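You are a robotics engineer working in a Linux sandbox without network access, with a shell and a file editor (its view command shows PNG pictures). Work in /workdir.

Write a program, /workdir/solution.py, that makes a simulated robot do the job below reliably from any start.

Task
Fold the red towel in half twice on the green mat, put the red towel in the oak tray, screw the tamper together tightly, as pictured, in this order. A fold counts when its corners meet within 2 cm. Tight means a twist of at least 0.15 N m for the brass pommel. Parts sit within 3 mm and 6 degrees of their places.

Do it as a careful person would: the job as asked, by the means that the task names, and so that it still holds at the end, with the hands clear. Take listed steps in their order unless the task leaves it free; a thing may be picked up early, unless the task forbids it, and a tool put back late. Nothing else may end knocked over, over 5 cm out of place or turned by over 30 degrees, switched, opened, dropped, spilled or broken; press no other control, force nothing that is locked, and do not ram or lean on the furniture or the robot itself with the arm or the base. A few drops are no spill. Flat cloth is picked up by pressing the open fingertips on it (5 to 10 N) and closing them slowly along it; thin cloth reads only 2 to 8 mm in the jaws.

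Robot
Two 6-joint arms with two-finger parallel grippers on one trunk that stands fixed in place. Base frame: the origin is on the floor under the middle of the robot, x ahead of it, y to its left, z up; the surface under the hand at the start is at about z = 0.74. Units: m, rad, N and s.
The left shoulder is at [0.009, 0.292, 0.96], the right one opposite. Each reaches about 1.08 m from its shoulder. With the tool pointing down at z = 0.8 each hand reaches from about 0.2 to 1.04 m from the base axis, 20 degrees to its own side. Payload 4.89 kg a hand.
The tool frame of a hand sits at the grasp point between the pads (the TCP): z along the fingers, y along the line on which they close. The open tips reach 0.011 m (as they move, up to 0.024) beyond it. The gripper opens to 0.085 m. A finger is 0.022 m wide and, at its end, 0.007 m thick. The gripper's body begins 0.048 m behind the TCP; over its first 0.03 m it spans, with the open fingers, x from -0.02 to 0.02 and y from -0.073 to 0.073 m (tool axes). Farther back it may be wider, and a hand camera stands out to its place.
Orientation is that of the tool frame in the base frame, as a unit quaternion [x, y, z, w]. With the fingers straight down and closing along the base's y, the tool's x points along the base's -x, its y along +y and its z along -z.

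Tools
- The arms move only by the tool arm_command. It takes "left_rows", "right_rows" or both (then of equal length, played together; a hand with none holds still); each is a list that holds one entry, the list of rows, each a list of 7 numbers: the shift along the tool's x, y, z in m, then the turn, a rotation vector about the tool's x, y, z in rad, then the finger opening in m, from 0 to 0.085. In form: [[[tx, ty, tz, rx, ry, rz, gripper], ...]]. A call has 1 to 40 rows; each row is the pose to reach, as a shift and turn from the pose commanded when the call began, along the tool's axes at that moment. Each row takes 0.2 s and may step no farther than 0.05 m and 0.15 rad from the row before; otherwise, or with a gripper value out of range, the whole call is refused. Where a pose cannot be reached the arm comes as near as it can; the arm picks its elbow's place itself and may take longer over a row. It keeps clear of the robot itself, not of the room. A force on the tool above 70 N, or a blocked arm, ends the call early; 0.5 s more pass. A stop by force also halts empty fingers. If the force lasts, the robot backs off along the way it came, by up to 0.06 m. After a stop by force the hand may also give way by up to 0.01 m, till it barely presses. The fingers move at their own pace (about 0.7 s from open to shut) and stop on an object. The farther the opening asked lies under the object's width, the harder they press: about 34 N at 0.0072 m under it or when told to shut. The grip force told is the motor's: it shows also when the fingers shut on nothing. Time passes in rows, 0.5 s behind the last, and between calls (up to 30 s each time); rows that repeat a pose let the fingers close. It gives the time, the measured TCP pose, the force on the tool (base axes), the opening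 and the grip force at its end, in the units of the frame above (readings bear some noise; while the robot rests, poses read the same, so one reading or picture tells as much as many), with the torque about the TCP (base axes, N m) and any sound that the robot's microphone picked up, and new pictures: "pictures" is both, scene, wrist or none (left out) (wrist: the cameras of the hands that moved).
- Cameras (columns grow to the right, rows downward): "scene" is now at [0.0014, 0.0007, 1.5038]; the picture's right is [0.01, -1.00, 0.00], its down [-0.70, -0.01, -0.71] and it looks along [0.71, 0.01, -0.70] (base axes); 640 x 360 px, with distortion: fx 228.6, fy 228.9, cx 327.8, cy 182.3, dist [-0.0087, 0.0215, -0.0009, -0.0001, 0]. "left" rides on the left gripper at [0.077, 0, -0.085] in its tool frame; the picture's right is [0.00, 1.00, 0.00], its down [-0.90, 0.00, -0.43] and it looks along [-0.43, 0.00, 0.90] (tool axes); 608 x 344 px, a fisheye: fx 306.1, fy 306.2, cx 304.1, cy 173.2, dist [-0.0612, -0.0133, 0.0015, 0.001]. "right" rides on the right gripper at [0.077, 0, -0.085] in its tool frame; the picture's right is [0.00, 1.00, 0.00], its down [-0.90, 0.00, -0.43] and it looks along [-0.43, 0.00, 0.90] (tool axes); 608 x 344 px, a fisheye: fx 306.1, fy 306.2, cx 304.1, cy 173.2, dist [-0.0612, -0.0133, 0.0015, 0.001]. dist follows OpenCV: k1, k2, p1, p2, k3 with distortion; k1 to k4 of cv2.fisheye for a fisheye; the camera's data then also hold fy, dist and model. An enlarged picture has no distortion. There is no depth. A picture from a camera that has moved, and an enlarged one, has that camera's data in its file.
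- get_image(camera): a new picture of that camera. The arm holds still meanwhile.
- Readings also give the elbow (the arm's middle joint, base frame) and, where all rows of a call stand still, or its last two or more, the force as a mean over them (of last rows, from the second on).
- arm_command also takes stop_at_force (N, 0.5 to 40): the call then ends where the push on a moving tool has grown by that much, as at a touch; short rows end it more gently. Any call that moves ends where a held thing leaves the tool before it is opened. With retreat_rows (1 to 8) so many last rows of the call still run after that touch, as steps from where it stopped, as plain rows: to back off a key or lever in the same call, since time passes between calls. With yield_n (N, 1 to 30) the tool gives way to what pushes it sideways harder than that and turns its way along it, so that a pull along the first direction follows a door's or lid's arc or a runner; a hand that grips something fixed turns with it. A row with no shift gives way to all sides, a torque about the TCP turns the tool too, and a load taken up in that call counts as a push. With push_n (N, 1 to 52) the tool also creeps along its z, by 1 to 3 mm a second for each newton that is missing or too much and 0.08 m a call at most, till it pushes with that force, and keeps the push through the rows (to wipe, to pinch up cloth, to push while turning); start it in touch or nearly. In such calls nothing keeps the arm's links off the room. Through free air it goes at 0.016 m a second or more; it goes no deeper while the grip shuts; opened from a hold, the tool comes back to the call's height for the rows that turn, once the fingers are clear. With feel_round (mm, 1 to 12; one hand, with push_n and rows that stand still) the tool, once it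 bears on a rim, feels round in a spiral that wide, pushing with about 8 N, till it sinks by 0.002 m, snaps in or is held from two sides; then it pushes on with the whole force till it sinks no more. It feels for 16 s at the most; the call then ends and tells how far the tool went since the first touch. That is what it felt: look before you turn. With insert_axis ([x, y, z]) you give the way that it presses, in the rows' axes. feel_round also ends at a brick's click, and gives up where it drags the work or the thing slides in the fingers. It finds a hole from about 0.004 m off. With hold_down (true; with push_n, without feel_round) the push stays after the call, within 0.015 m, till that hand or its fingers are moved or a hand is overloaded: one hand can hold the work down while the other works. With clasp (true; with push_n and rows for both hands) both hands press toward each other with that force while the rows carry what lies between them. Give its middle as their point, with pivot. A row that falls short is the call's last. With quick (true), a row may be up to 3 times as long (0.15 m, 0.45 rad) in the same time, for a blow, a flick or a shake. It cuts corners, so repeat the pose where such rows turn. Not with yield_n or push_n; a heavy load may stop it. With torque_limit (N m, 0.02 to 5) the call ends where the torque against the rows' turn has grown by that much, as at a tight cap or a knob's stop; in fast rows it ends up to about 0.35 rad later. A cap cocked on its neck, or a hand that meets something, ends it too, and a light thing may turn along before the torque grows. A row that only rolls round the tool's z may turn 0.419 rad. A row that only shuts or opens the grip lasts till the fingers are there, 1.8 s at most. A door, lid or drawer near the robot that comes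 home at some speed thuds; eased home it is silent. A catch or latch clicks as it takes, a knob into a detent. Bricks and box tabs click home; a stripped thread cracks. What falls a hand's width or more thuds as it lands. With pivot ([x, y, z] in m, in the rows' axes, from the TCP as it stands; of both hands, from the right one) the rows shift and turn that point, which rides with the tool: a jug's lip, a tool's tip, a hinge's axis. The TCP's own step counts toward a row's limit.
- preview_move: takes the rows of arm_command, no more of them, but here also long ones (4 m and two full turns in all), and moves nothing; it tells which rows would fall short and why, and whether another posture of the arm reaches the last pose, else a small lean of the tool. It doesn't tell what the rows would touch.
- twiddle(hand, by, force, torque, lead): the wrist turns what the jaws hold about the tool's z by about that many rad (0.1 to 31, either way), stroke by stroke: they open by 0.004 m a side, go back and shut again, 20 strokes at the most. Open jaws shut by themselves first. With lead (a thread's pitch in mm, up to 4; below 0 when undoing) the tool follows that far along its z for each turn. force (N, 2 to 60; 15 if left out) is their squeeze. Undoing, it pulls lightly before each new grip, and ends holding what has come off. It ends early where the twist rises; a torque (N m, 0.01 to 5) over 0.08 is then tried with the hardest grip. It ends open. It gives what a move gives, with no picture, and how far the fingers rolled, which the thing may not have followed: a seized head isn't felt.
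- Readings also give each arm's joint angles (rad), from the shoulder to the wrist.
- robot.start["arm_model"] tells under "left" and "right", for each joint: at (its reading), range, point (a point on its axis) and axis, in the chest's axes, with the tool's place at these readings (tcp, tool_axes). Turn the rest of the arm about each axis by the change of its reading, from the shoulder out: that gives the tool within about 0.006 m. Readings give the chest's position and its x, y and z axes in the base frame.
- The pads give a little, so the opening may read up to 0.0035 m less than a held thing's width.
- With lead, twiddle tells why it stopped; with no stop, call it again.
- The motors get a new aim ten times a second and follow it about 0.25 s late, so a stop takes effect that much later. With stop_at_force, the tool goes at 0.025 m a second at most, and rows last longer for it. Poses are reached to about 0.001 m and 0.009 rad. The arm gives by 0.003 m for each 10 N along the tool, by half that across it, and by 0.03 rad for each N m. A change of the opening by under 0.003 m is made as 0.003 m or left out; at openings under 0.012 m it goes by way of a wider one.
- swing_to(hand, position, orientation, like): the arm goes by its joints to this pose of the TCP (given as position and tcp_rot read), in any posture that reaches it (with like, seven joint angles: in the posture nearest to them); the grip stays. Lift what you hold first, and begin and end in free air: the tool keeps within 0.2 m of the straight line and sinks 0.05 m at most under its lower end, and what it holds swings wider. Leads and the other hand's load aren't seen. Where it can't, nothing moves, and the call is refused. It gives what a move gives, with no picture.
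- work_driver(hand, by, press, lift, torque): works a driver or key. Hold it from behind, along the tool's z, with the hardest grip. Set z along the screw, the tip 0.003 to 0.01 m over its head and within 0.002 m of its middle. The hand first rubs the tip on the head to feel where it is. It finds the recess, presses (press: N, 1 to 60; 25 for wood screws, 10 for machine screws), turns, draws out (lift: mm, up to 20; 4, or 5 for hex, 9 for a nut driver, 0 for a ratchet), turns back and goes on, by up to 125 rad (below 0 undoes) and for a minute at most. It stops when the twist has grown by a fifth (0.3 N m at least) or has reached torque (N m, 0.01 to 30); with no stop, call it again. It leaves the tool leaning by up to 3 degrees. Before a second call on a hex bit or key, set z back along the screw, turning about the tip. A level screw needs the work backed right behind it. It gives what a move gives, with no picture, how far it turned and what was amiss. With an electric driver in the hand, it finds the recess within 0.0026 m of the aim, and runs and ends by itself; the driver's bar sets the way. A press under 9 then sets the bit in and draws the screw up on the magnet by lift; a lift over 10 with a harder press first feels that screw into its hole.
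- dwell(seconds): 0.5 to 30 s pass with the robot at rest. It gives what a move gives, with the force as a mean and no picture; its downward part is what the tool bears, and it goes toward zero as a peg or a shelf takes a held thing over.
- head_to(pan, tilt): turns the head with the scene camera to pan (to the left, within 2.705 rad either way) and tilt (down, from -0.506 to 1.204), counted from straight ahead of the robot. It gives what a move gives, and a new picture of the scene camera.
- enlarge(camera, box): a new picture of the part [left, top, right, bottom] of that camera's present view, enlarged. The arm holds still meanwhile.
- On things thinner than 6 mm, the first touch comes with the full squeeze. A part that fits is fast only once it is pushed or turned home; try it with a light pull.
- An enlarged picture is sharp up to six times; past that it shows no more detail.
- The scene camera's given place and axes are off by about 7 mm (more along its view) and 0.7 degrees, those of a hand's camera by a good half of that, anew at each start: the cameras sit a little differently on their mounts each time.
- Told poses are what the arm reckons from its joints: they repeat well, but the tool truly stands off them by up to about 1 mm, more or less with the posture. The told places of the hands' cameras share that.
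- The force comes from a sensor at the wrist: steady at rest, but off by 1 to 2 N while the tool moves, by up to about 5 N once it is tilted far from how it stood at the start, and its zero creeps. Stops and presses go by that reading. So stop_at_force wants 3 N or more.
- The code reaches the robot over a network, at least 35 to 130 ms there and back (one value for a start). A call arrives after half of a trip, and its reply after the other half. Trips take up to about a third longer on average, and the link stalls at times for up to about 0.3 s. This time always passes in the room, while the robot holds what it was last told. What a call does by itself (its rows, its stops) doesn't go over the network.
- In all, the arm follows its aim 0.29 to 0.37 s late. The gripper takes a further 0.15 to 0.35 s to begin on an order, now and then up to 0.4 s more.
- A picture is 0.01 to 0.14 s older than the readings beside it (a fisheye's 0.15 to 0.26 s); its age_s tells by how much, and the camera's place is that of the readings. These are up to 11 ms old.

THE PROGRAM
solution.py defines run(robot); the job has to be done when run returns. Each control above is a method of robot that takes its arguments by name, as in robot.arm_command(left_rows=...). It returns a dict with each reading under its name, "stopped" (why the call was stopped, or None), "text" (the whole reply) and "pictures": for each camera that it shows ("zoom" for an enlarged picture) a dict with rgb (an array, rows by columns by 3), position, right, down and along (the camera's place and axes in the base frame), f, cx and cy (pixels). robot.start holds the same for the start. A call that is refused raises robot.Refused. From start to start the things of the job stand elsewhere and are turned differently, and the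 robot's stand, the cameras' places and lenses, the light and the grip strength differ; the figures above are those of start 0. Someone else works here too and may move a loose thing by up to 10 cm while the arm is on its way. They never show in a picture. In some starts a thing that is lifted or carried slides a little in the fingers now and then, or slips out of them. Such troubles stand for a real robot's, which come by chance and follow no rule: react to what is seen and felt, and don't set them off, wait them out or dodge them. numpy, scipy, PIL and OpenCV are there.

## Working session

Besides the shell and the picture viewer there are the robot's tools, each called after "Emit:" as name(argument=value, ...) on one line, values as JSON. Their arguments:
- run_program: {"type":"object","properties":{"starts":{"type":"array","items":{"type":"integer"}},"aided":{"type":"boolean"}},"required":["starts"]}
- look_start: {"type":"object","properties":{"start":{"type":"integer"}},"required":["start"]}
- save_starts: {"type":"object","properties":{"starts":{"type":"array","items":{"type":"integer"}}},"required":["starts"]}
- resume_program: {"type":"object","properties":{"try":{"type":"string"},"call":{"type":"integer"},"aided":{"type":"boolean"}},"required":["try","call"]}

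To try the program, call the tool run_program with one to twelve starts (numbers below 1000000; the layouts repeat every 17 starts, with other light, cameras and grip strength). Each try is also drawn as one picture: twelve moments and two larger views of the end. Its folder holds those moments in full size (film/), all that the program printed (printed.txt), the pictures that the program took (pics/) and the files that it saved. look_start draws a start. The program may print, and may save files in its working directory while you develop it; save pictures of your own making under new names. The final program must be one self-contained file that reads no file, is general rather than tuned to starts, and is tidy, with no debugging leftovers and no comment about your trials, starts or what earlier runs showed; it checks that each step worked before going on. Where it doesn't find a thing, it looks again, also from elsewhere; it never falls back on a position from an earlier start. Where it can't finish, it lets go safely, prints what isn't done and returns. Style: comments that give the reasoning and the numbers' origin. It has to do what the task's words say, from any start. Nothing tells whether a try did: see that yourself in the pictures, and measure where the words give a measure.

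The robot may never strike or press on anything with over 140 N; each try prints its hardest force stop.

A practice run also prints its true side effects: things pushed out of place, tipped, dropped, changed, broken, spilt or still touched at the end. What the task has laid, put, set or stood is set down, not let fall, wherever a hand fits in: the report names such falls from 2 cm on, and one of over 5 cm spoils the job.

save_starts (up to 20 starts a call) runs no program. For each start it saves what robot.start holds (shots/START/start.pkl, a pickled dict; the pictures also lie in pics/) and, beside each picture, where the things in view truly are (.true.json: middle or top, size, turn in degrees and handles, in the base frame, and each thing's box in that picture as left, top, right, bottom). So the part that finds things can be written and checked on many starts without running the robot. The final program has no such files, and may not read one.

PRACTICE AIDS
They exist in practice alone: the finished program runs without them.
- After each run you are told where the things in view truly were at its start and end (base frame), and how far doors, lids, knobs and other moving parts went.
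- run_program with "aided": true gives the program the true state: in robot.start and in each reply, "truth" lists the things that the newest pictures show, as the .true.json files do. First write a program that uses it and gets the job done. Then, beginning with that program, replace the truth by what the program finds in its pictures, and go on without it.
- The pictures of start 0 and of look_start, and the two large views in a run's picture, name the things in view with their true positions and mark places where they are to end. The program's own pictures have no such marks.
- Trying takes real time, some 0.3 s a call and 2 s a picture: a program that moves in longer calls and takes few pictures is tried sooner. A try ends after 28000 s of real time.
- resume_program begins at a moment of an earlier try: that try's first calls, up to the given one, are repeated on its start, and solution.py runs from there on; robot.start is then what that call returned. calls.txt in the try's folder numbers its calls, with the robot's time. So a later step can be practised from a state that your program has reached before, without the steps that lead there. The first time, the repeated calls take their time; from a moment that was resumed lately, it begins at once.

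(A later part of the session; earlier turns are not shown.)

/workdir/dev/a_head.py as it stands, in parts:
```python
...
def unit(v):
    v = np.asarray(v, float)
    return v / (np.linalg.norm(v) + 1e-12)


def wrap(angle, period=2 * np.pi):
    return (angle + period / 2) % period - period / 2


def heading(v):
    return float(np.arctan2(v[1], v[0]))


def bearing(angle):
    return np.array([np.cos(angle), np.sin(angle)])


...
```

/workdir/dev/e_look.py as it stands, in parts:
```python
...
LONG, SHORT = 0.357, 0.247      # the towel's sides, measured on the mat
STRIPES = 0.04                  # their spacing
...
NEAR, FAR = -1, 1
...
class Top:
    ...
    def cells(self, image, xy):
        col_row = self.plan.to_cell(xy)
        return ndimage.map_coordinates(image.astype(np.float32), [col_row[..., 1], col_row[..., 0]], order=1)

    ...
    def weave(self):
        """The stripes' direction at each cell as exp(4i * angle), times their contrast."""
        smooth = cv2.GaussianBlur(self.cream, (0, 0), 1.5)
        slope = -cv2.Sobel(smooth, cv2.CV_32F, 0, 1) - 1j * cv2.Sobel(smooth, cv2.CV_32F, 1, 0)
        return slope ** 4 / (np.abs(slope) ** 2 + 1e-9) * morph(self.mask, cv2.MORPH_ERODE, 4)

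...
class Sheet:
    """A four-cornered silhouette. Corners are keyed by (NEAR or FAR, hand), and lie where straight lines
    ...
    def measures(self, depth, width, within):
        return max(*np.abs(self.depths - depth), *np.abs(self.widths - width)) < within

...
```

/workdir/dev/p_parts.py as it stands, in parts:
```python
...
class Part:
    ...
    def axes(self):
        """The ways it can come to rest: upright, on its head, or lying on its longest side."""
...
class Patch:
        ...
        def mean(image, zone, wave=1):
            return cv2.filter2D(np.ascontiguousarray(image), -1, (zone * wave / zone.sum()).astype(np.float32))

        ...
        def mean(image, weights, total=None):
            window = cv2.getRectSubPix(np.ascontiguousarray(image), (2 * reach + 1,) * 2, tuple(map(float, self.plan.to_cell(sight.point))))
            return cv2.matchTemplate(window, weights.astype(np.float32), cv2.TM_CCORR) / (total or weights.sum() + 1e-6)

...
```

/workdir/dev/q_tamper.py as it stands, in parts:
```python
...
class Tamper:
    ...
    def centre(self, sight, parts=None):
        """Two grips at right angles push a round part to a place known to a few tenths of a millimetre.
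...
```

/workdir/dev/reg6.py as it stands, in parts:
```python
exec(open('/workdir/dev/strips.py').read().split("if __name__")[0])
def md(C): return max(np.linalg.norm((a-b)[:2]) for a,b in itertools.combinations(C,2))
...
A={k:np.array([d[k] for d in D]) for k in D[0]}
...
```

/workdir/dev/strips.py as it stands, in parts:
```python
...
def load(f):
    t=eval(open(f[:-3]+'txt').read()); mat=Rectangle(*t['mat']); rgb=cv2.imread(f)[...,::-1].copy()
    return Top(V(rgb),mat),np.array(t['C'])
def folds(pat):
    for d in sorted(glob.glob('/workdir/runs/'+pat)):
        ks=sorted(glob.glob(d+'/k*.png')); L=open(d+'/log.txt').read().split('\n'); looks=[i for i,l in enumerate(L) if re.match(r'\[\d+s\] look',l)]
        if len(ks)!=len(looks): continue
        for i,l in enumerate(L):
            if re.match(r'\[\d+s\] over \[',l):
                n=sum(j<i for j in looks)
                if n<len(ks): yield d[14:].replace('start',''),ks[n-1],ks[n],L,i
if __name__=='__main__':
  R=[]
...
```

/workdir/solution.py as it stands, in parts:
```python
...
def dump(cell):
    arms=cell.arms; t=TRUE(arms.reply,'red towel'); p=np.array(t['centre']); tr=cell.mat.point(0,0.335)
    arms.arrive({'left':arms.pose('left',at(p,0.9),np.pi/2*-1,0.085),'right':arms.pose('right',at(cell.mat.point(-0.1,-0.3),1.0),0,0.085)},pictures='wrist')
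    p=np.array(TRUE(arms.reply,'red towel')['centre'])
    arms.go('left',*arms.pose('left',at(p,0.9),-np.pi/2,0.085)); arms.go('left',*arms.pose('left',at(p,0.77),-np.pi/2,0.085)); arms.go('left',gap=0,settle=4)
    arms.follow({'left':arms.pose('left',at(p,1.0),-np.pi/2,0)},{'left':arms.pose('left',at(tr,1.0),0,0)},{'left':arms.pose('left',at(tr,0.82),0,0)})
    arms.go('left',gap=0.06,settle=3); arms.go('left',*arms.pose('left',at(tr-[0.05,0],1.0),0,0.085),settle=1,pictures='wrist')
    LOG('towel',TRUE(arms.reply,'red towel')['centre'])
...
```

```bash
cd /workdir; cat > dev/reg8.py <<'E'
exec(open('/workdir/dev/strips.py').read().split("if __name__")[0])
def md(C): return max(np.linalg.norm((a-b)[:2]) for a,b in itertools.combinations(C,2))
D=[]
for pat in ('067_*','069_*','074_*','080_*','081_*','086_*'):
  for name,k1,k2,L,i in folds(pat):
    top,C1=load(k1); s=Sheet(top); t2,C2=load(k2); run=int(name[:3])
    if not s.measures(LONG/2,SHORT,0.015): continue
    r=max(j for j in range(i) if 'ridges' in L[j]); j=max(j for j in range(r) if L[j].startswith('  sheet'))
    ks=sorted(glob.glob(os.path.dirname(k1)+'/k*.png')); t0,C0=load(ks[ks.index(k1)-1]); s0=Sheet(t0)
    ids=[int(np.linalg.norm(C0[:,:2]-p,axis=1).argmin()) for p in s0.corners.values()]
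    ax=s.box.axes; P=(C2[ids,:2]@ax.T)*1000; E=P[:2].mean(0)-P[2:].mean(0)
    if md(C2)>0.03: continue
    sl=np.angle(top.weave.sum()*np.exp(-4j*s.box.yaw))/4; c=np.clip(sl,-0.006,0.016); dd=s.depths[0]-s.depths[1]
    off={67:.001,69:.001,74:.001,80:.004+.85*dd}.get(run,.003+.9*dd-.3*c); sh={67:-.002,69:.003,74:.002,80:.005}.get(run,.005-.25*c)
    K=s0.corners; diag=np.linalg.norm(K[NEAR,'left']-K[FAR,'right'])-np.linalg.norm(K[NEAR,'right']-K[FAR,'left'])
    # stripe directions separately
    def ang(top,sh,way,lo,hi):
        g=np.stack(np.meshgrid(np.arange(lo[0],hi[0],.001),np.arange(lo[1],hi[1],.001)),-1).reshape(-1,2)@sh.box.axes; cr=top.cells(top.cream,sh.box.centre+g)
        an=np.arange(-.15,.15,.002); fan=bearing(heading(sh.box.axes[way])+an).T; return an[np.abs(np.exp(2j*np.pi*fan@g.T/STRIPES)@(cr-cr.mean())).argmax()]*100
    B=s0.blunt
    D.append(dict(name=name,run=run,par=1-2*(ids[0]%2),ex=E[0]+1000*sh,ey=E[1]+1000*off,sl=sl*1000,dd=dd*1000,db=(s.blunt[NEAR,'left']-s.blunt[NEAR,'right'])*1000,diag=diag*1000,
      a0=ang(top,s,0,(-.055,-.1),(.065,.1)),a1=ang(top,s,1,(-.055,-.1),(.065,.1)),o0=ang(t0,s0,0,(-.1,-.16),(.1,.16)),o1=ang(t0,s0,1,(-.1,-.16),(.1,.16)),
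      b0=(B[NEAR,'left']-B[NEAR,'right'])*1000,b1=(B[FAR,'left']-B[FAR,'right'])*1000,d0=(s0.depths[0]-s0.depths[1])*1000,
      sk=((s.corners[NEAR,'left']+s.corners[NEAR,'right']-s.corners[FAR,'left']-s.corners[FAR,'right'])@ax[1])*500,mx=(top.mat.centre[0]-.78)*100,md=md(C2)*1000,P=P))
import pickle; pickle.dump(D,open('/tmp/D8.pkl','wb'))
for d in sorted(D,key=lambda d:(d['par'],d['name'])): print(d['name'].ljust(8),*[f"{k} {d[k]:.{1 if k[0] in 'ao' else 0}f}".ljust(len(k)+4) for k in 'par md ex ey sl dd db diag a0 a1 o0 o1 b0 b1 d0 sk'.split()])
E
python3 dev/reg8.py; cat > dev/reg9.py <<'E'
import pickle,numpy as np,itertools
D=pickle.load(open('/tmp/D8.pkl','rb')); A={k:np.array([d[k] for d in D]) for k in D[0] if k not in 'PLR'}
pre='sl dd db diag a0 a1 o0 o1 b0 b1 d0 sk mx'.split()
def loo(fs,t):
    X=np.column_stack([A[f] for f in fs]+[np.ones(len(A[t]))]); y=A[t]; H=X@np.linalg.pinv(X)
    return np.sqrt(np.mean(((y-H@y)/(1-np.diag(H)+1e-9))**2)).round(2),np.linalg.lstsq(X,y,rcond=None)[0].round(2)
for t,p in (('par',pre),('ey',pre+['par']),('ex',pre+['par'])):
    print(t,len(D),*loo([],t))
    for n in (1,2,3):
        for b in sorted(itertools.combinations(p,n),key=lambda fs:loo(fs,t)[0])[:3]: print('   ',b,*loo(b,t))
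E
python3 dev/reg9.py
```

```text
067_133  par -1  md 15  ex 7   ey 8   sl 4   dd -0  db 3   diag 2   a0 0.4 a1 -0.6 o0 0.2 o1 -1.0 b0 1   b1 -5  d0 -13 sk 5  
067_136  par -1  md 15  ex 2   ey 6   sl 1   dd -4  db -7  diag -5  a0 0.0 a1 -1.2 o0 0.8 o1 1.0 b0 -3  b1 -3  d0 3   sk -1 
067_141  par -1  md 19  ex -1  ey 15  sl 9   dd 0   db 5   diag -7  a0 0.8 a1 -0.2 o0 2.2 o1 0.8 b0 -1  b1 -3  d0 6   sk 5  
067_145  par -1  md 16  ex -4  ey 10  sl 1   dd -1  db -1  diag -7  a0 -0.6 a1 0.2 o0 1.8 o1 -1.0 b0 3   b1 -2  d0 16  sk 2  
069_148  par -1  md 5   ex 2   ey -0  sl -0  dd -2  db -4  diag 5   a0 -0.2 a1 -0.8 o0 0.0 o1 -0.8 b0 11  b1 3   d0 1   sk 1  
069_150  par -1  md 10  ex -1  ey -1  sl -8  dd -1  db -4  diag 3   a0 0.6 a1 -1.8 o0 4.8 o1 1.0 b0 0   b1 -17 d0 20  sk 3  
069_151  par -1  md 20  ex 7   ey 15  sl 15  dd 4   db 9   diag -3  a0 1.6 a1 0.0 o0 0.6 o1 -0.6 b0 0   b1 2   d0 5   sk 7  
069_153  par -1  md 11  ex 8   ey 1   sl -4  dd -1  db -8  diag -3  a0 -0.4 a1 -0.6 o0 0.2 o1 1.4 b0 5   b1 2   d0 6   sk 1  
069_158  par -1  md 8   ex -1  ey 4   sl 7   dd 4   db 2   diag -2  a0 1.0 a1 -0.2 o0 1.6 o1 0.2 b0 1   b1 -2  d0 3   sk 4  
069_159  par -1  md 17  ex -3  ey -5  sl 4   dd -11 db -7  diag -6  a0 2.8 a1 0.6 o0 -1.2 o1 0.4 b0 2   b1 -8  d0 9   sk 2  
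074_160  par -1  md 20  ex 10  ey 11  sl 2   dd -1  db 1   diag -8  a0 0.8 a1 -0.6 o0 0.0 o1 1.4 b0 2   b1 0   d0 -6  sk 5  
074_161  par -1  md 11  ex 6   ey 9   sl -12 dd -4  db -8  diag -1  a0 -0.4 a1 -1.8 o0 -1.8 o1 -0.2 b0 5   b1 -5  d0 -10 sk 4  
074_164  par -1  md 22  ex 3   ey 1   sl -16 dd -6  db -4  diag 4   a0 -0.2 a1 -1.8 o0 1.6 o1 0.0 b0 -0  b1 -1  d0 3   sk 1  
074_165  par -1  md 10  ex -2  ey 6   sl 6   dd -1  db -6  diag 0   a0 0.8 a1 -0.6 o0 -0.4 o1 -0.6 b0 3   b1 -4  d0 -8  sk 0  
074_172  par -1  md 26  ex 6   ey -7  sl -3  dd -13 db -11 diag -0  a0 0.0 a1 -1.0 o0 0.8 o1 0.0 b0 2   b1 -4  d0 -2  sk -4 
080_173  par -1  md 16  ex -4  ey -4  sl -6  dd -9  db 3   diag 10  a0 -0.2 a1 -0.8 o0 -0.6 o1 -2.2 b0 5   b1 3   d0 -27 sk 0  
080_180  par -1  md 16  ex 11  ey 13  sl -9  dd 0   db -3  diag 4   a0 0.0 a1 -2.0 o0 0.6 o1 -0.8 b0 -0  b1 0   d0 -0  sk -1 
080_184  par -1  md 7   ex 8   ey 4   sl -8  dd -4  db -7  diag -1  a0 -1.0 a1 -1.2 o0 0.0 o1 -1.4 b0 8   b1 2   d0 10  sk 1  
081_186  par -1  md 15  ex 8   ey 11  sl -5  dd -2  db -2  diag -4  a0 0.0 a1 -1.4 o0 2.2 o1 1.6 b0 0   b1 -3  d0 10  sk 2  
081_190  par -1  md 11  ex 4   ey 4   sl -5  dd 1   db 1   diag 0   a0 0.2 a1 -0.6 o0 0.8 o1 -1.4 b0 -1  b1 -1  d0 1   sk 3  
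081_195  par -1  md 10  ex -0  ey 6   sl -3  dd 4   db -1  diag -7  a0 0.0 a1 -1.6 o0 0.6 o1 -0.2 b0 -1  b1 5   d0 5   sk 4  
086_185  par -1  md 26  ex 17  ey 21  sl -1  dd 1   db -1  diag -1  a0 0.4 a1 -1.4 o0 0.0 o1 -0.8 b0 3   b1 -1  d0 2   sk 3  
086_200  par -1  md 24  ex -2  ey -2  sl 6   dd 3   db 7   diag -3  a0 1.2 a1 -0.4 o0 1.4 o1 1.8 b0 -5  b1 -5  d0 -3  sk 5  
086_203  par -1  md 14  ex 5   ey 1   sl 0   dd -5  db -12 diag 3   a0 -0.4 a1 0.0 o0 1.4 o1 0.0 b0 3   b1 -4  d0 5   sk -4 
086_204  par -1  md 16  ex 4   ey 7   sl -2  dd -4  db -1  diag 9   a0 0.8 a1 -1.0 o0 -0.4 o1 -1.2 b0 6   b1 -4  d0 -2  sk -1 
067_132  par 1   md 7   ex -2  ey 2   sl 11  dd -2  db 11  diag 10  a0 -0.2 a1 1.0 o0 0.2 o1 0.8 b0 4   b1 -1  d0 -4  sk -1 
067_143  par 1   md 8   ex 1   ey 3   sl 11  dd -4  db 5   diag -2  a0 0.8 a1 0.6 o0 0.6 o1 -0.6 b0 0   b1 5   d0 12  sk 3  
067_147  par 1   md 9   ex -3  ey 3   sl 14  dd -7  db 16  diag 3   a0 1.2 a1 1.4 o0 -1.0 o1 -2.6 b0 -3  b1 7   d0 1   sk 3  
069_138  par 1   md 15  ex -6  ey -5  sl 2   dd -9  db 9   diag 12  a0 0.2 a1 0.6 o0 0.0 o1 -1.4 b0 -0  b1 1   d0 0   sk 2  
069_138  par 1   md 15  ex 0   ey -7  sl 23  dd 1   db 3   diag 4   a0 1.4 a1 2.4 o0 0.2 o1 -0.4 b0 1   b1 -0  d0 2   sk 2  
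069_154  par 1   md 18  ex 2   ey -8  sl 12  dd -3  db 4   diag 2   a0 0.6 a1 0.0 o0 0.2 o1 0.4 b0 1   b1 -1  d0 1   sk 5  
074_163  par 1   md 17  ex -12 ey -4  sl 5   dd -5  db 13  diag 5   a0 0.4 a1 0.2 o0 0.6 o1 0.4 b0 -3  b1 7   d0 7   sk 4  
074_166  par 1   md 14  ex -0  ey -4  sl 1   dd -7  db 12  diag 7   a0 0.2 a1 0.0 o0 -1.0 o1 -3.4 b0 1   b1 2   d0 -2  sk 5  
074_167  par 1   md 9   ex -1  ey -0  sl 12  dd -4  db 8   diag -0  a0 1.0 a1 0.6 o0 -0.2 o1 -0.4 b0 5   b1 6   d0 6   sk 5  
074_169  par 1   md 16  ex 7   ey -4  sl 5   dd -6  db 13  diag 3   a0 0.2 a1 0.2 o0 0.8 o1 -2.2 b0 -6  b1 -1  d0 11  sk 4  
074_171  par 1   md 6   ex 0   ey -1  sl 11  dd -1  db -0  diag 8   a0 0.0 a1 1.0 o0 -0.2 o1 0.4 b0 -1  b1 -3  d0 13  sk -1 
080_175  par 1   md 12  ex 2   ey -6  sl 8   dd -2  db 8   diag -5  a0 0.4 a1 0.0 o0 0.6 o1 2.0 b0 1   b1 -2  d0 -3  sk 1  
080_176  par 1   md 15  ex -3  ey -9  sl 6   dd -4  db 5   diag 0   a0 0.0 a1 0.0 o0 -0.2 o1 -1.4 b0 -1  b1 3   d0 3   sk 0  
080_177  par 1   md 9   ex 8   ey 8   sl -7  dd -3  db 5   diag -3  a0 1.0 a1 -1.4 o0 0.8 o1 2.0 b0 2   b1 5   d0 1   sk 4  
080_178  par 1   md 18  ex -4  ey -7  sl 10  dd -2  db -3  diag 0   a0 0.4 a1 1.0 o0 1.2 o1 -1.0 b0 4   b1 9   d0 22  sk 2  
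080_179  par 1   md 13  ex 1   ey -4  sl 12  dd -1  db 13  diag 7   a0 0.8 a1 0.8 o0 -0.6 o1 -1.0 b0 -1  b1 1   d0 -1  sk 4  
080_181  par 1   md 25  ex -5  ey -8  sl 14  dd 1   db 5   diag 8   a0 0.6 a1 1.6 o0 0.4 o1 -0.8 b0 -5  b1 0   d0 -1  sk 2  
080_182  par 1   md 24  ex 14  ey -4  sl -2  dd -2  db 6   diag -9  a0 1.4 a1 -1.4 o0 -0.4 o1 3.0 b0 -0  b1 -1  d0 -2  sk 3  
080_183  par 1   md 19  ex 1   ey -4  sl 4   dd -2  db 13  diag -7  a0 0.0 a1 0.0 o0 -1.4 o1 -0.6 b0 -2  b1 10  d0 6   sk 4  
081_187  par 1   md 2   ex 5   ey -1  sl -2  dd -4  db 11  diag 2   a0 0.4 a1 0.2 o0 0.2 o1 0.8 b0 -0  b1 -5  d0 4   sk 0  
081_191  par 1   md 5   ex 7   ey 1   sl 8   dd 1   db 6   diag -1  a0 0.6 a1 0.0 o0 0.0 o1 1.2 b0 -2  b1 -3  d0 -0  sk 1  
081_192  par 1   md 9   ex -3  ey -13 sl 13  dd -7  db -7  diag 4   a0 0.6 a1 0.6 o0 0.0 o1 1.4 b0 3   b1 -5  d0 -1  sk 2  
086_197  par 1   md 21  ex 10  ey -3  sl 4   dd 1   db 8   diag 19  a0 0.0 a1 0.8 o0 -0.6 o1 -2.0 b0 -3  b1 -7  d0 -13 sk 0  
086_197  par 1   md 19  ex -5  ey -10 sl 4   dd -5  db 11  diag 7   a0 -0.4 a1 -0.4 o0 -0.6 o1 -2.0 b0 2   b1 2   d0 -2  sk 6  
086_198  par 1   md 18  ex 2   ey -7  sl 1   dd -1  db 8   diag -5  a0 0.4 a1 0.4 o0 0.4 o1 0.2 b0 1   b1 9   d0 12  sk 3  
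086_199  par 1   md 16  ex -7  ey -5  sl 7   dd -2  db 1   diag -10 a0 1.0 a1 0.2 o0 -0.4 o1 0.4 b0 2   b1 8   d0 4   sk 5  
086_201  par 1   md 16  ex 6   ey -2  sl 61  dd 3   db -0  diag 8   a0 5.6 a1 6.6 o0 0.6 o1 0.4 b0 3   b1 -2  d0 6   sk -1 
086_201  par 1   md 18  ex 12  ey -5  sl 14  dd -5  db 5   diag 6   a0 1.0 a1 1.2 o0 2.0 o1 0.6 b0 -1  b1 -4  d0 2   sk 4  
086_202  par 1   md 14  ex -4  ey -9  sl 11  dd -3  db 8   diag 3   a0 0.4 a1 1.2 o0 -0.2 o1 -0.4 b0 -3  b1 4   d0 1   sk 0  
086_210  par 1   md 15  ex -1  ey -9  sl 20  dd 1   db 7   diag 5   a0 -0.2 a1 2.6 o0 0.4 o1 -0.2 b0 -4  b1 1   d0 6   sk 4  
par 55 1.01 [0.09]
    ('db',) 0.78 [ 0.09 -0.16]
    ('a1',) 0.91 [0.42 0.08]
    ('b1',) 0.95 [0.08 0.1 ]
    ('db', 'a1') 0.7 [ 0.08  0.3  -0.12]
    ('sl', 'db') 0.72 [ 0.03  0.08 -0.27]
    ('db', 'sk') 0.76 [ 0.11 -0.1   0.02]
    ('dd', 'db', 'a1') 0.67 [-0.06  0.08  0.32 -0.27]
    ('sl', 'dd', 'db') 0.69 [ 0.04 -0.08  0.08 -0.49]
    ('db', 'a0', 'a1') 0.69 [ 0.07 -0.2   0.39 -0.01]
ey 55 7.49 [0.18]
    ('par',) 5.89 [-4.7   0.61]
    ('dd',) 7.03 [0.76 2.05]
    ('mx',) 7.16 [-0.61 -0.13]
    ('dd', 'par') 5.46 [ 0.65 -4.5   2.2 ]
    ('db', 'par') 5.68 [ 0.36 -6.31 -0.18]
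    ('mx', 'par') 5.8 [-0.38 -4.36  0.39]
    ('dd', 'db', 'par') 5.35 [ 0.57  0.27 -5.74  1.4 ]
    ('dd', 'mx', 'par') 5.45 [ 0.59 -0.26 -4.29  1.89]
    ('dd', 'b1', 'par') 5.47 [ 0.65  0.2  -4.86  2.24]
ex 55 5.76 [2.]
    ('par',) 5.67 [-1.45  2.14]
    ('b1',) 5.68 [-0.33  1.97]
    ('db',) 5.71 [-0.18  2.46]
    ('dd', 'db') 5.64 [ 0.38 -0.2   3.45]
    ('dd', 'b1') 5.64 [ 0.33 -0.32  2.79]
    ('dd', 'par') 5.66 [ 0.3  -1.35  2.87]
    ('dd', 'b0', 'b1') 5.66 [ 0.39  0.3  -0.33  2.69]
    ('dd', 'db', 'b1') 5.67 [ 0.36 -0.13 -0.25  3.21]
    ('dd', 'b1', 'par') 5.68 [ 0.31 -0.26 -0.88  2.82]
```

```bash
cd /workdir; cat > dev/reg10.py <<'E'
exec(open('/workdir/dev/strips.py').read().split("if __name__")[0])
G={}
for pat in ('074_*','080_*','081_*','086_*'):
  for name,k1,k2,L,i in folds(pat):
    ks=sorted(glob.glob(os.path.dirname(k1)+'/k*.png')); t0,C0=load(ks[ks.index(k1)-1]); s0=Sheet(t0)
    ids=[int(np.linalg.norm(C0[:,:2]-p,axis=1).argmin()) for p in s0.corners.values()]
    K=np.array(list(s0.corners.values())); out=[]
    u,v=np.meshgrid(np.linspace(-.42,.42,120),np.linspace(-.42,.42,160)); u,v=u.ravel(),v.ravel()
    xy=((.5-u)*(.5+v))[:,None]*K[0]+((.5-u)*(.5-v))[:,None]*K[1]+((.5+u)*(.5+v))[:,None]*K[2]+((.5+u)*(.5-v))[:,None]*K[3]
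    cr=t0.cells(t0.cream,xy); cr=cr-cr.mean()
    for c,Lg in ((u,SHORT),(v,LONG)):
        per=np.arange(.036,.044,.0001); w=np.exp(2j*np.pi*np.outer(1/per,c*Lg))@cr; b=np.abs(w).argmax(); out+=[np.angle(w[b])/2/np.pi*per[b]*1000,per[b]*1000]
    G.setdefault(ids[0],[]).append(out)
np.set_printoptions(precision=1,suppress=True,linewidth=200)
for k in sorted(G): g=np.array(G[k]); print(k,len(g),g.mean(0),g.std(0)); print(g[:,0],g[:,2])
E
python3 dev/reg10.py
```

```text
0 22 [ 1.8 39.3 -4.2 39.8] [1.6 0.4 1.4 0.2]
[ 1.2  1.3  1.8  1.4  1.9  2.8 -1.1  4.1  2.5  1.9 -0.2  1.2  5.4  0.6  4.  -1.6  2.6  2.1  0.8  1.   3.2  2.2] [-2.6 -4.9 -5.3 -3.  -2.9 -7.5 -2.5 -3.8 -3.3 -2.5 -3.2 -4.6 -3.4 -4.2 -5.9 -2.4 -4.2 -4.7 -4.9 -5.3 -3.7 -6.6]
1 2 [ 2.4 39.1  2.7 39.6] [0.3 0.3 1.1 0.1]
[2.1 2.6] [1.6 3.7]
2 3 [-5.4 39.6  3.5 39.7] [0.9 0.4 0.3 0.2]
[-4.9 -4.5 -6.7] [3.6 3.7 3.1]
3 14 [-5.7 39.3 -3.2 39.7] [1.2 0.5 0.7 0.2]
[-4.7 -5.4 -7.9 -5.8 -6.2 -5.8 -4.8 -4.5 -6.5 -6.9 -6.8 -3.4 -6.1 -4.7] [-4.9 -3.1 -3.1 -3.2 -1.7 -4.  -3.8 -2.6 -3.8 -2.8 -2.9 -3.3 -3.2 -3. ]
```

```bash
cd /workdir; cat > dev/reg11.py <<'E'
exec(open('/workdir/dev/strips.py').read().split("if __name__")[0])
def md(C): return max(np.linalg.norm((a-b)[:2]) for a,b in itertools.combinations(C,2))
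D=[]
def phase(top,origin,axes,xs,ys,k):
    g=np.stack(np.meshgrid(np.arange(*xs,.001),np.arange(*ys,.001)),-1).reshape(-1,2); cr=top.cells(top.cream,origin+g@axes); cr=cr-cr.mean(); mid=g.mean(0)
    an=np.arange(-.3,.3,.005); w=np.exp(2j*np.pi*((g[:,k]-mid[k])+np.outer(an,g[:,1-k]-mid[1-k]))/.0396)@cr; b=np.abs(w).argmax()
    return (np.angle(w[b])/2/np.pi*.0396+mid[k])*1000,an[b]*100
for pat in ('067_*','069_*','074_*','080_*','081_*','086_*'):
  for name,k1,k2,L,i in folds(pat):
    top,C1=load(k1); s=Sheet(top); t2,C2=load(k2); p=Sheet(t2)
    if not s.measures(LONG/2,SHORT,0.015) or not p.measures(LONG/2,SHORT/2,0.015): continue
    ks=sorted(glob.glob(os.path.dirname(k1)+'/k*.png')); t0,C0=load(ks[ks.index(k1)-1]); s0=Sheet(t0)
    ids=[int(np.linalg.norm(C0[:,:2]-q,axis=1).argmin()) for q in s0.corners.values()]
    sx,sy={0:(1,-1),1:(1,1),2:(-1,1),3:(-1,-1)}[ids[0]]
    K=p.corners; ax=unit(K[FAR,'right']-K[NEAR,'right']); axes=np.array([ax,[-ax[1],ax[0]]]); o=K[NEAR,'right']
    P=(C2[ids,:2]-o)@axes.T*1000; E=P[:2].mean(0)-P[2:].mean(0)
    y,ay=phase(t2,o,axes,(.015,.075),(.012,.105),1); y=wrap(y+3.7*sx,39.6)
    y2,ay2=phase(t2,o,axes,(.06,.16),(.012,.105),1); y2=wrap(y2+3.7*sx,39.6)
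    o2=K[FAR,'right']; x,ax_=phase(t2,o2,axes,(-.165,-.07),(.05,.11),0); x=wrap(x-3.7*sy,39.6)
    D.append(dict(name=name,sx=sx,sy=sy,par=1-2*(ids[0]%2),y=y,ay=ay,y2=y2,ay2=ay2,x=x,ax=ax_,w=p.widths[0]*1000-124,d=p.depths[0]*1000-180,dd=(p.depths[0]-p.depths[1])*1000,
      fx=(K[FAR,'left']-o2)@ax*1000,cy=(K[NEAR,'left']-s.corners[NEAR,'left'])@axes[1]*1000,cr=(o-s.corners[NEAR,'left'])@axes[1]*1000+124,b=p.blunt[NEAR,'left']*1000,
      Ex=E[0],Ey=E[1],Dx=P[1,0]-P[3,0],Dy=P[1,1]-P[3,1],md=md(C2)*1000))
A={k:np.array([d[k] for d in D]) for k in D[0]}
pre='sx sy par y ay y2 ay2 x ax w d dd fx cy cr b'.split()
def loo(fs,t):
    X=np.column_stack([A[f] for f in fs]+[np.ones(len(A[t]))]); y=A[t]; H=X@np.linalg.pinv(X)
    return np.sqrt(np.mean(((y-H@y)/(1-np.diag(H)+1e-9))**2)).round(2),np.linalg.lstsq(X,y,rcond=None)[0].round(2)
for t in ('Dy','Ey','Dx','Ex'):
    print(t,len(D),*loo([],t))
    for n in (1,2,3):
        for b in sorted(itertools.combinations(pre,n),key=lambda fs:loo(fs,t)[0])[:2]: print('   ',b,*loo(b,t))
for d in sorted(D,key=lambda d:d['md']): print(d['name'].ljust(8),*[f"{k} {d[k]:.0f}".ljust(len(k)+4) for k in 'md sx sy Dy Ey y ay y2 w Dx Ex x ax fx'.split()])
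E
python3 dev/reg11.py
```

```text
Dy 56 11.1 [-2.51]
    ('y',) 7.39 [2.07 5.46]
    ('par',) 7.72 [-7.99 -1.94]
    ('ay', 'y2') 5.67 [ 1.63  1.62 -2.7 ]
    ('par', 'y') 5.77 [-5.32  1.45  3.46]
    ('par', 'y', 'cr') 4.99 [-5.6   1.39  0.74  5.22]
    ('par', 'ay', 'y2') 5.15 [-3.28  1.3   1.24 -2.66]
Ey 56 7.35 [-1.16]
    ('y',) 5.93 [1.1 3.1]
    ('ay',) 6.19 [ 1.   -5.55]
    ('ay', 'y2') 5.38 [ 0.96  0.79 -1.96]
    ('y', 'cr') 5.57 [1.08 0.59 4.58]
    ('ay', 'y2', 'cy') 4.84 [ 1.03  0.91  0.49 -0.76]
    ('ay', 'y2', 'cr') 4.91 [ 1.01  0.7   0.6  -0.97]
Dx 56 7.41 [-0.31]
    ('x',) 5.56 [ 1.23 -5.12]
    ('ax',) 5.72 [-0.91 -4.94]
    ('x', 'fx') 5.14 [ 1.53 -0.65 -2.49]
    ('ay', 'x') 5.34 [ 0.59  0.8  -6.04]
    ('x', 'ax', 'fx') 5.02 [ 1.11 -0.4  -0.63 -3.04]
    ('y', 'x', 'fx') 5.05 [ 0.36  1.4  -0.66 -0.52]
Ex 56 5.81 [-1.01]
    ('ay',) 4.46 [ 0.9  -4.96]
    ('ax',) 4.78 [-0.64 -4.3 ]
    ('ay', 'w') 4.36 [ 0.92  0.34 -5.33]
    ('ay', 'cy') 4.36 [ 0.94  0.25 -4.62]
    ('y', 'y2', 'ay2') 4.24 [ 3.13 -2.87 -0.88 -3.6 ]
    ('ay', 'x', 'cy') 4.29 [ 0.7   0.37  0.31 -4.89]
081_187  md 2   sx 1   sy -1  Dy -2  Ey -0  y -3  ay 3   y2 -5  w -1  Dx 0   Ex 0   x 3   ax -3  fx 4  
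069_148  md 5   sx -1  sy -1  Dy -1  Ey -1  y -2  ay 6   y2 -2  w -2  Dx 1   Ex -1  x 5   ax -12 fx 13 
081_191  md 5   sx 1   sy -1  Dy -2  Ey -0  y -0  ay 5   y2 -3  w 3   Dx 5   Ex 4   x 8   ax -5  fx 11 
074_171  md 6   sx -1  sy 1   Dy -5  Ey -3  y -2  ay 4   y2 -3  w 2   Dx -1  Ex -1  x 3   ax -3  fx 6  
067_132  md 7   sx 1   sy -1  Dy -1  Ey 1   y -1  ay 4   y2 -1  w 1   Dx 2   Ex -0  x 5   ax -8  fx 5  
080_184  md 7   sx -1  sy -1  Dy 6   Ey 3   y -2  ay 8   y2 -3  w -2  Dx 4   Ex 3   x 5   ax -9  fx 8  
069_158  md 8   sx -1  sy -1  Dy 1   Ey 3   y -0  ay 5   y2 -1  w 3   Dx -6  Ex -4  x 3   ax -9  fx 10 
067_143  md 8   sx 1   sy -1  Dy -2  Ey 3   y -1  ay 4   y2 -4  w 4   Dx 2   Ex 3   x 4   ax -4  fx 5  
081_192  md 9   sx 1   sy -1  Dy -7  Ey -6  y -2  ay 1   y2 -1  w -1  Dx -4  Ex -4  x 2   ax -1  fx 10 
074_167  md 9   sx 1   sy -1  Dy -6  Ey -2  y -6  ay 7   y2 -8  w 0   Dx -3  Ex -3  x 5   ax -8  fx 4  
067_147  md 9   sx 1   sy -1  Dy -5  Ey 1   y -2  ay 6   y2 -5  w 4   Dx -1  Ex -2  x 8   ax -6  fx 8  
080_177  md 9   sx 1   sy -1  Dy 4   Ey 6   y 2   ay 6   y2 -1  w 5   Dx 6   Ex 3   x 3   ax -6  fx 6  
069_150  md 10  sx -1  sy -1  Dy 2   Ey -2  y -1  ay 5   y2 -2  w -5  Dx -5  Ex -4  x 1   ax -5  fx 4  
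074_165  md 10  sx -1  sy -1  Dy 7   Ey 5   y -3  ay 2   y2 -0  w -6  Dx -7  Ex -4  x 3   ax -2  fx 8  
081_195  md 10  sx -1  sy -1  Dy 1   Ey -1  y -1  ay 8   y2 -4  w -2  Dx -3  Ex -6  x 7   ax -11 fx 15 
074_161  md 11  sx 1   sy 1   Dy 11  Ey 8   y -2  ay 9   y2 -3  w -5  Dx 2   Ex 4   x 8   ax -11 fx 11 
081_190  md 11  sx -1  sy -1  Dy -5  Ey -1  y -4  ay 4   y2 -3  w -2  Dx 1   Ex -2  x 3   ax -8  fx 11 
069_153  md 11  sx -1  sy -1  Dy 7   Ey 0   y 1   ay 4   y2 -1  w 3   Dx 8   Ex 5   x 11  ax -6  fx 4  
080_175  md 12  sx 1   sy -1  Dy -11 Ey -9  y -5  ay -2  y2 -4  w -1  Dx -4  Ex -3  x 1   ax 3   fx 6  
080_179  md 13  sx 1   sy -1  Dy -11 Ey -8  y -4  ay -0  y2 -3  w 2   Dx -6  Ex -3  x -1  ax 3   fx 4  
074_166  md 14  sx 1   sy -1  Dy -8  Ey -5  y -7  ay 5   y2 -10 w 2   Dx -3  Ex -2  x 3   ax -6  fx 2  
086_203  md 14  sx -1  sy -1  Dy 11  Ey 2   y -1  ay 8   y2 -1  w -6  Dx 3   Ex 0   x 9   ax -9  fx 11 
086_202  md 14  sx 1   sy -1  Dy -10 Ey -7  y -6  ay 4   y2 -7  w 2   Dx -4  Ex -6  x 2   ax -3  fx 3  
069_138  md 15  sx 1   sy -1  Dy -4  Ey -5  y -4  ay 2   y2 -2  w -2  Dx -6  Ex -10 x 6   ax -3  fx 9  
067_136  md 15  sx -1  sy -1  Dy 10  Ey 5   y -2  ay 11  y2 -7  w -1  Dx 11  Ex 4   x 8   ax -8  fx 2  
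081_186  md 15  sx -1  sy -1  Dy 15  Ey 8   y -3  ay 8   y2 -2  w -8  Dx -1  Ex 1   x 7   ax -2  fx 7  
086_210  md 15  sx 1   sy -1  Dy -15 Ey -9  y -6  ay 0   y2 -6  w 2   Dx -1  Ex -2  x 3   ax -1  fx 4  
069_138  md 15  sx -1  sy 1   Dy -15 Ey -8  y -10 ay 3   y2 -11 w 1   Dx -2  Ex -2  x 2   ax -2  fx -1 
067_133  md 15  sx -1  sy -1  Dy 3   Ey 8   y -6  ay 11  y2 -8  w 6   Dx 10  Ex 9   x 4   ax -9  fx 4  
080_176  md 15  sx 1   sy -1  Dy -11 Ey -10 y -7  ay 3   y2 -5  w 2   Dx -3  Ex -8  x 0   ax -1  fx 3  
074_169  md 16  sx 1   sy -1  Dy -15 Ey -5  y -12 ay 4   y2 -13 w 3   Dx 4   Ex 5   x 7   ax -5  fx 8  
086_204  md 16  sx 1   sy 1   Dy 14  Ey 8   y -2  ay 4   y2 2   w -5  Dx -2  Ex -2  x 7   ax -5  fx 13 
067_145  md 16  sx -1  sy -1  Dy 13  Ey 9   y -3  ay 6   y2 -3  w -1  Dx -9  Ex -2  x 0   ax -1  fx 4  
086_199  md 16  sx 1   sy -1  Dy -13 Ey -4  y -9  ay -4  y2 -5  w -2  Dx -9  Ex -10 x -2  ax 4   fx 4  
080_173  md 16  sx -1  sy -1  Dy 10  Ey -0  y 1   ay 9   y2 -0  w -0  Dx -5  Ex -9  x 7   ax -11 fx 4  
086_201  md 16  sx 1   sy -1  Dy -15 Ey -3  y -11 ay 3   y2 -12 w 7   Dx -2  Ex 5   x 2   ax -6  fx 8  
080_180  md 16  sx -1  sy -1  Dy 12  Ey 9   y -2  ay 9   y2 -4  w -1  Dx 11  Ex 6   x 6   ax -6  fx 0  
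074_163  md 17  sx 1   sy -1  Dy -9  Ey -5  y -5  ay -1  y2 -2  w -5  Dx -13 Ex -14 x 0   ax 1   fx 9  
069_159  md 17  sx 1   sy 1   Dy -8  Ey -6  y -3  ay 5   y2 -3  w -0  Dx -9  Ex -6  x -5  ax 2   fx -5 
080_178  md 18  sx 1   sy -1  Dy -17 Ey -10 y -10 ay -1  y2 -8  w 2   Dx -5  Ex -9  x -1  ax -2  fx 4  
086_198  md 18  sx 1   sy -1  Dy -16 Ey -9  y -3  ay 1   y2 -2  w -4  Dx 8   Ex -2  x 3   ax -6  fx 5  
086_201  md 18  sx 1   sy -1  Dy -5  Ey 0   y -0  ay 6   y2 -3  w 5   Dx 13  Ex 10  x 6   ax -5  fx 5  
069_154  md 18  sx 1   sy -1  Dy -18 Ey -9  y -12 ay 5   y2 -15 w 4   Dx -2  Ex -1  x 6   ax -7  fx 7  
067_141  md 19  sx -1  sy -1  Dy 10  Ey 15  y -0  ay 4   y2 2   w 1   Dx -1  Ex 0   x -0  ax -2  fx 6  
086_197  md 19  sx 1   sy -1  Dy -14 Ey -7  y -9  ay -0  y2 -9  w 4   Dx -13 Ex -9  x -2  ax 3   fx 4  
080_183  md 19  sx 1   sy -1  Dy -19 Ey -7  y -12 ay 3   y2 -12 w 5   Dx -3  Ex -4  x 3   ax -4  fx 6  
074_160  md 20  sx -1  sy -1  Dy 10  Ey 10  y -0  ay 11  y2 -3  w 5   Dx -2  Ex 8   x 6   ax -11 fx 8  
069_151  md 20  sx -1  sy -1  Dy 11  Ey 14  y 1   ay 11  y2 -2  w 4   Dx -1  Ex 5   x 4   ax -10 fx 6  
086_197  md 21  sx -1  sy 1   Dy -9  Ey -6  y -9  ay 15  y2 -14 w 3   Dx 16  Ex 6   x 13  ax -18 fx 5  
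074_164  md 22  sx -1  sy -1  Dy 13  Ey -0  y -1  ay 11  y2 -2  w 1   Dx 10  Ex 1   x 11  ax -13 fx 6  
086_200  md 24  sx -1  sy -1  Dy -19 Ey -6  y -11 ay -4  y2 -6  w 3   Dx -14 Ex -5  x -3  ax 7   fx -2 
080_182  md 24  sx 1   sy -1  Dy -16 Ey -6  y 1   ay 5   y2 -0  w 2   Dx 18  Ex 9   x 5   ax -2  fx 8  
080_181  md 25  sx 1   sy -1  Dy -19 Ey -13 y -11 ay -4  y2 -6  w 5   Dx -17 Ex -10 x -3  ax 5   fx 7  
086_185  md 26  sx -1  sy -1  Dy 23  Ey 17  y 3   ay 8   y2 1   w 4   Dx 10  Ex 11  x 1   ax -11 fx -4 
074_172  md 26  sx -1  sy -1  Dy 9   Ey -9  y 1   ay 10  y2 -2  w -8  Dx 6   Ex 3   x 14  ax -15 fx 11 
081_193  md 34  sx -1  sy -1  Dy -9  Ey -19 y -7  ay -1  y2 -5  w 9   Dx -6  Ex -12 x -0  ax 4   fx 2  
```

```bash
cd /workdir; cat > dev/reg12.py <<'E'
import pickle,numpy as np,itertools
from scipy import optimize
D=pickle.load(open('/tmp/D8.pkl','rb'))
def md(C): return max(np.linalg.norm((a-b)[:2]) for a,b in itertools.combinations(C,2))
def raw(d):
    P=d['P'].copy(); E=P[:2].mean(0)-P[2:].mean(0); P[:2]+=np.array([d['ex'],d['ey']])-E; return P
def result(d,f,x):
    P=raw(d); P[:2]-=f(d,x); return md(P)
cl=lambda d:np.clip(d['sl'],-6,16)
models={'current':(lambda d,x:np.array([5-.25*cl(d),3+.9*d['dd']-.3*cl(d)]),1),
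 'slant':(lambda d,x:np.array([x[0]+x[1]*cl(d),x[2]+x[3]*d['dd']+x[4]*cl(d)]),5),
 'par':(lambda d,x:np.array([x[0]+x[1]*d['par'],x[2]+x[3]*d['dd']+x[4]*d['par']]),5),
 'par+slant':(lambda d,x:np.array([x[0]+x[1]*d['par']+x[5]*cl(d),x[2]+x[3]*d['dd']+x[4]*d['par']+x[6]*cl(d)]),7),
 'ideal':(lambda d,x:np.array([d['ex'],d['ey']]),1)}
for sel in (lambda d:True,lambda d:d['run']>=74):
  S=[d for d in D if sel(d) and abs(d['dd'])<8.5]
  for n,(f,k) in models.items():
    r=optimize.minimize(lambda x:np.mean([result(d,f,x)**3 for d in S])**(1/3),np.zeros(k),method='Powell'); m=np.array([result(d,f,r.x) for d in S])
    print(n.ljust(10),len(S),r.x.round(2),'mean',m.mean().round(1),'>15',(m>15).sum(),'>18',(m>18).sum(),'>20',(m>20).sum(),np.sort(m)[-9:].astype(int))
E
python3 dev/reg12.py
```

```text
current    51 [0.] mean 13.8 >15 21 >18 11 >20 5 [19 19 19 19 21 21 23 23 25]
slant      51 [ 3.89 -0.29  4.05  1.   -0.46] mean 13.5 >15 17 >18 13 >20 6 [19 19 19 21 21 21 23 24 25]
par        51 [ 2.7  -1.25  1.44  0.12 -5.47] mean 13.1 >15 15 >18 6 >20 5 [16 17 17 18 21 21 23 24 26]
par+slant  51 [ 2.88 -1.2   2.    0.15 -5.26 -0.13 -0.06] mean 13.0 >15 14 >18 7 >20 5 [16 16 18 19 21 21 23 23 26]
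ideal      51 [0.] mean 10.2 >15 6 >18 4 >20 3 [13 14 14 16 16 19 21 21 23]
current    37 [0.] mean 13.9 >15 17 >18 8 >20 5 [17 18 19 19 21 21 23 23 25]
slant      37 [ 4.88 -0.36  3.    1.03 -0.63] mean 13.4 >15 13 >18 8 >20 6 [17 18 18 20 21 21 21 23 25]
par        37 [ 3.9  -2.29  1.27  0.17 -5.03] mean 13.4 >15 12 >18 5 >20 5 [16 17 17 17 21 21 23 23 27]
par+slant  37 [ 4.04 -1.46  2.17  0.23 -3.95 -0.19 -0.31] mean 13.1 >15 11 >18 7 >20 6 [16 16 19 20 21 21 23 23 25]
ideal      37 [0.] mean 10.7 >15 6 >18 4 >20 3 [13 14 14 16 16 19 21 21 23]
```

```bash
cd /workdir; cat > dev/reg13.py <<'E'
import pickle,numpy as np,io,contextlib
with contextlib.redirect_stdout(io.StringIO()): exec(open('/workdir/dev/reg11.py').read())
D6=pickle.load(open('/tmp/D6.pkl','rb')); assert len(D6)==len(D)
R=[]
for a,b in zip(D,D6):
    ty=wrap(b['ty']+3.7*a['sx']+5,40)-5; tx=b['tx']-3.7*a['sy']; tx2=b['tx']+3.7*a['sy']
    R.append((a['md'],a['name'],tx,tx2,ty,a['Dx'],a['Dy'],b['fin'],1.63*a['ay']+1.62*a['y2']-2.7,1.23*a['x']-5.1))
for r in sorted(R): print(r[1].ljust(8),'md %2.0f fin %3.0f tx %3.0f/%3.0f ty %3.0f |t| %2.0f  D %3.0f %3.0f  pred %3.0f %3.0f |%2.0f|'%(r[0],r[7],r[2],r[3],r[4],np.hypot(r[2]-3,r[4]+2),r[5],r[6],r[9],r[8],np.hypot(r[8],r[9])))
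X=np.array([r[2:7] for r in R]); print(np.corrcoef(X.T).round(2), X.mean(0))
E
python3 dev/reg13.py
```

```text
081_187  md  2 fin  27 tx  -1/ -8 ty  -0 |t|  5  D   0  -2  pred  -1  -5 | 5|
069_148  md  5 fin  69 tx   4/ -4 ty   2 |t|  4  D   1  -1  pred   1   5 | 5|
081_191  md  5 fin nan tx  -1/ -9 ty  -1 |t|  4  D   5  -2  pred   5   1 | 5|
074_171  md  6 fin   9 tx   3/ 11 ty  -3 |t|  1  D  -1  -5  pred  -1  -3 | 3|
067_132  md  7 fin  11 tx   3/ -4 ty  -1 |t|  1  D   2  -1  pred   1   2 | 2|
080_184  md  7 fin   9 tx   5/ -2 ty   4 |t|  6  D   4   6  pred   1   5 | 5|
069_158  md  8 fin   8 tx   0/ -7 ty  -1 |t|  3  D  -6   1  pred  -2   4 | 4|
067_143  md  8 fin  21 tx   0/ -7 ty  -2 |t|  3  D   2  -2  pred  -1  -2 | 2|
081_192  md  9 fin  12 tx   1/ -7 ty  -1 |t|  2  D  -4  -7  pred  -3  -3 | 4|
074_167  md  9 fin   6 tx   4/ -4 ty  -5 |t|  3  D  -3  -6  pred   1  -4 | 4|
067_147  md  9 fin  10 tx  -1/ -9 ty  -2 |t|  4  D  -1  -5  pred   5  -1 | 5|
080_177  md  9 fin   9 tx   5/ -2 ty   0 |t|  3  D   6   4  pred  -2   5 | 6|
069_150  md 10 fin nan tx  -2/-10 ty   6 |t|  9  D  -5   2  pred  -4   2 | 4|
074_165  md 10 fin  10 tx   1/ -6 ty   3 |t|  6  D  -7   7  pred  -1  -1 | 1|
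081_195  md 10 fin   7 tx   5/ -2 ty   6 |t|  9  D  -3   1  pred   3   5 | 6|
074_161  md 11 fin  12 tx   2/  9 ty   5 |t|  8  D   2  11  pred   5   7 | 9|
081_190  md 11 fin  10 tx   2/ -5 ty  -1 |t|  1  D   1  -5  pred  -1  -1 | 2|
069_153  md 11 fin  10 tx  11/  3 ty   0 |t|  8  D   8   7  pred   9   2 | 9|
080_175  md 12 fin   9 tx  -3/-10 ty  -5 |t|  6  D  -4 -11  pred  -3 -13 |13|
080_179  md 13 fin  12 tx  -2/ -9 ty  -6 |t|  6  D  -6 -11  pred  -6  -9 |11|
074_166  md 14 fin   9 tx   1/ -7 ty  -7 |t|  6  D  -3  -8  pred  -1 -11 |11|
086_203  md 14 fin  16 tx  -2/ -9 ty   7 |t| 10  D   3  11  pred   6   9 |11|
086_202  md 14 fin  10 tx   3/ -5 ty  -7 |t|  5  D  -4 -10  pred  -2  -9 | 9|
069_138  md 15 fin nan tx   3/ -5 ty  -2 |t|  1  D  -6  -4  pred   2  -4 | 4|
067_136  md 15 fin  15 tx   8/  0 ty   5 |t|  8  D  11  10  pred   5   4 | 7|
081_186  md 15 fin  15 tx   2/ -6 ty   7 |t|  9  D  -1  15  pred   4   6 | 7|
086_210  md 15 fin nan tx   6/ -2 ty  -9 |t|  7  D  -1 -15  pred  -1 -13 |13|
069_138  md 15 fin nan tx   3/ 11 ty -10 |t|  8  D  -2 -15  pred  -3 -15 |15|
067_133  md 15 fin  18 tx   7/ -0 ty  -7 |t|  7  D  10   3  pred  -0   2 | 2|
080_176  md 15 fin  27 tx  10/  3 ty  -8 |t|  9  D  -3 -11  pred  -5  -7 | 8|
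074_169  md 16 fin  16 tx  -0/ -8 ty -13 |t| 11  D   4 -15  pred   4 -18 |18|
086_204  md 16 fin  11 tx   8/ 15 ty   3 |t|  7  D  -2  14  pred   4   6 | 7|
067_145  md 16 fin  12 tx  -2/ -9 ty   1 |t|  6  D  -9  13  pred  -5   2 | 5|
086_199  md 16 fin  12 tx  -1/ -9 ty  -9 |t|  8  D  -9 -13  pred  -8 -17 |19|
080_173  md 16 fin  20 tx  -5/-12 ty   3 |t|  9  D  -5  10  pred   3  11 |11|
086_201  md 16 fin nan tx  -0/ -8 ty -16 |t| 15  D  -2 -15  pred  -3 -18 |18|
080_180  md 16 fin  19 tx   9/  2 ty   3 |t|  8  D  11  12  pred   3   5 | 6|
074_163  md 17 fin nan tx  -1/ -8 ty  -1 |t|  4  D -13  -9  pred  -5  -8 |10|
069_159  md 17 fin  18 tx  -4/  3 ty  -2 |t|  7  D  -9  -8  pred -12   1 |12|
080_178  md 18 fin nan tx  -3/-11 ty -13 |t| 13  D  -5 -17  pred  -6 -18 |19|
086_198  md 18 fin  14 tx  10/  3 ty   1 |t|  8  D   8 -16  pred  -1  -5 | 5|
086_201  md 18 fin  21 tx   5/ -3 ty  -2 |t|  2  D  13  -5  pred   2   3 | 3|
069_154  md 18 fin  12 tx   2/ -5 ty -13 |t| 12  D  -2 -18  pred   2 -20 |20|
067_141  md 19 fin  22 tx   0/ -7 ty  -0 |t|  3  D  -1  10  pred  -5   8 | 9|
086_197  md 19 fin nan tx  -5/-12 ty -13 |t| 14  D -13 -14  pred  -8 -18 |19|
080_183  md 19 fin nan tx  -4/-12 ty -15 |t| 15  D  -3 -19  pred  -2 -18 |18|
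074_160  md 20 fin  22 tx  -1/ -9 ty  -0 |t|  4  D  -2  10  pred   2   9 | 9|
069_151  md 20 fin  25 tx  -2/-10 ty   3 |t|  7  D  -1  11  pred   0  11 |11|
086_197  md 21 fin nan tx  14/ 22 ty  -8 |t| 13  D  16  -9  pred  10  -0 |10|
074_164  md 22 fin  39 tx  12/  5 ty   3 |t| 11  D  10  13  pred   9  12 |15|
086_200  md 24 fin  25 tx  -0/ -8 ty -16 |t| 14  D -14 -19  pred  -9 -19 |21|
080_182  md 24 fin nan tx  -2/-10 ty   1 |t|  6  D  18 -16  pred   1   4 | 4|
080_181  md 25 fin nan tx  -6/-13 ty -17 |t| 18  D -17 -19  pred  -9 -20 |22|
086_185  md 26 fin nan tx   8/  1 ty   2 |t|  7  D  10  23  pred  -3  11 |11|
074_172  md 26 fin  66 tx  11/  3 ty  13 |t| 16  D   6   9  pred  12   9 |15|
081_193  md 34 fin nan tx   8/  1 ty -17 |t| 16  D  -6  -9  pred  -6 -12 |13|
[[1.   0.78 0.24 0.61 0.29]
 [0.78 1.   0.18 0.44 0.21]
 [0.24 0.18 1.   0.39 0.79]
 [0.61 0.44 0.39 1.   0.32]
 [0.29 0.21 0.79 0.32 1.  ]] [ 2.25673834 -3.55754737 -2.77896699 -0.3145566  -2.51128996]
```

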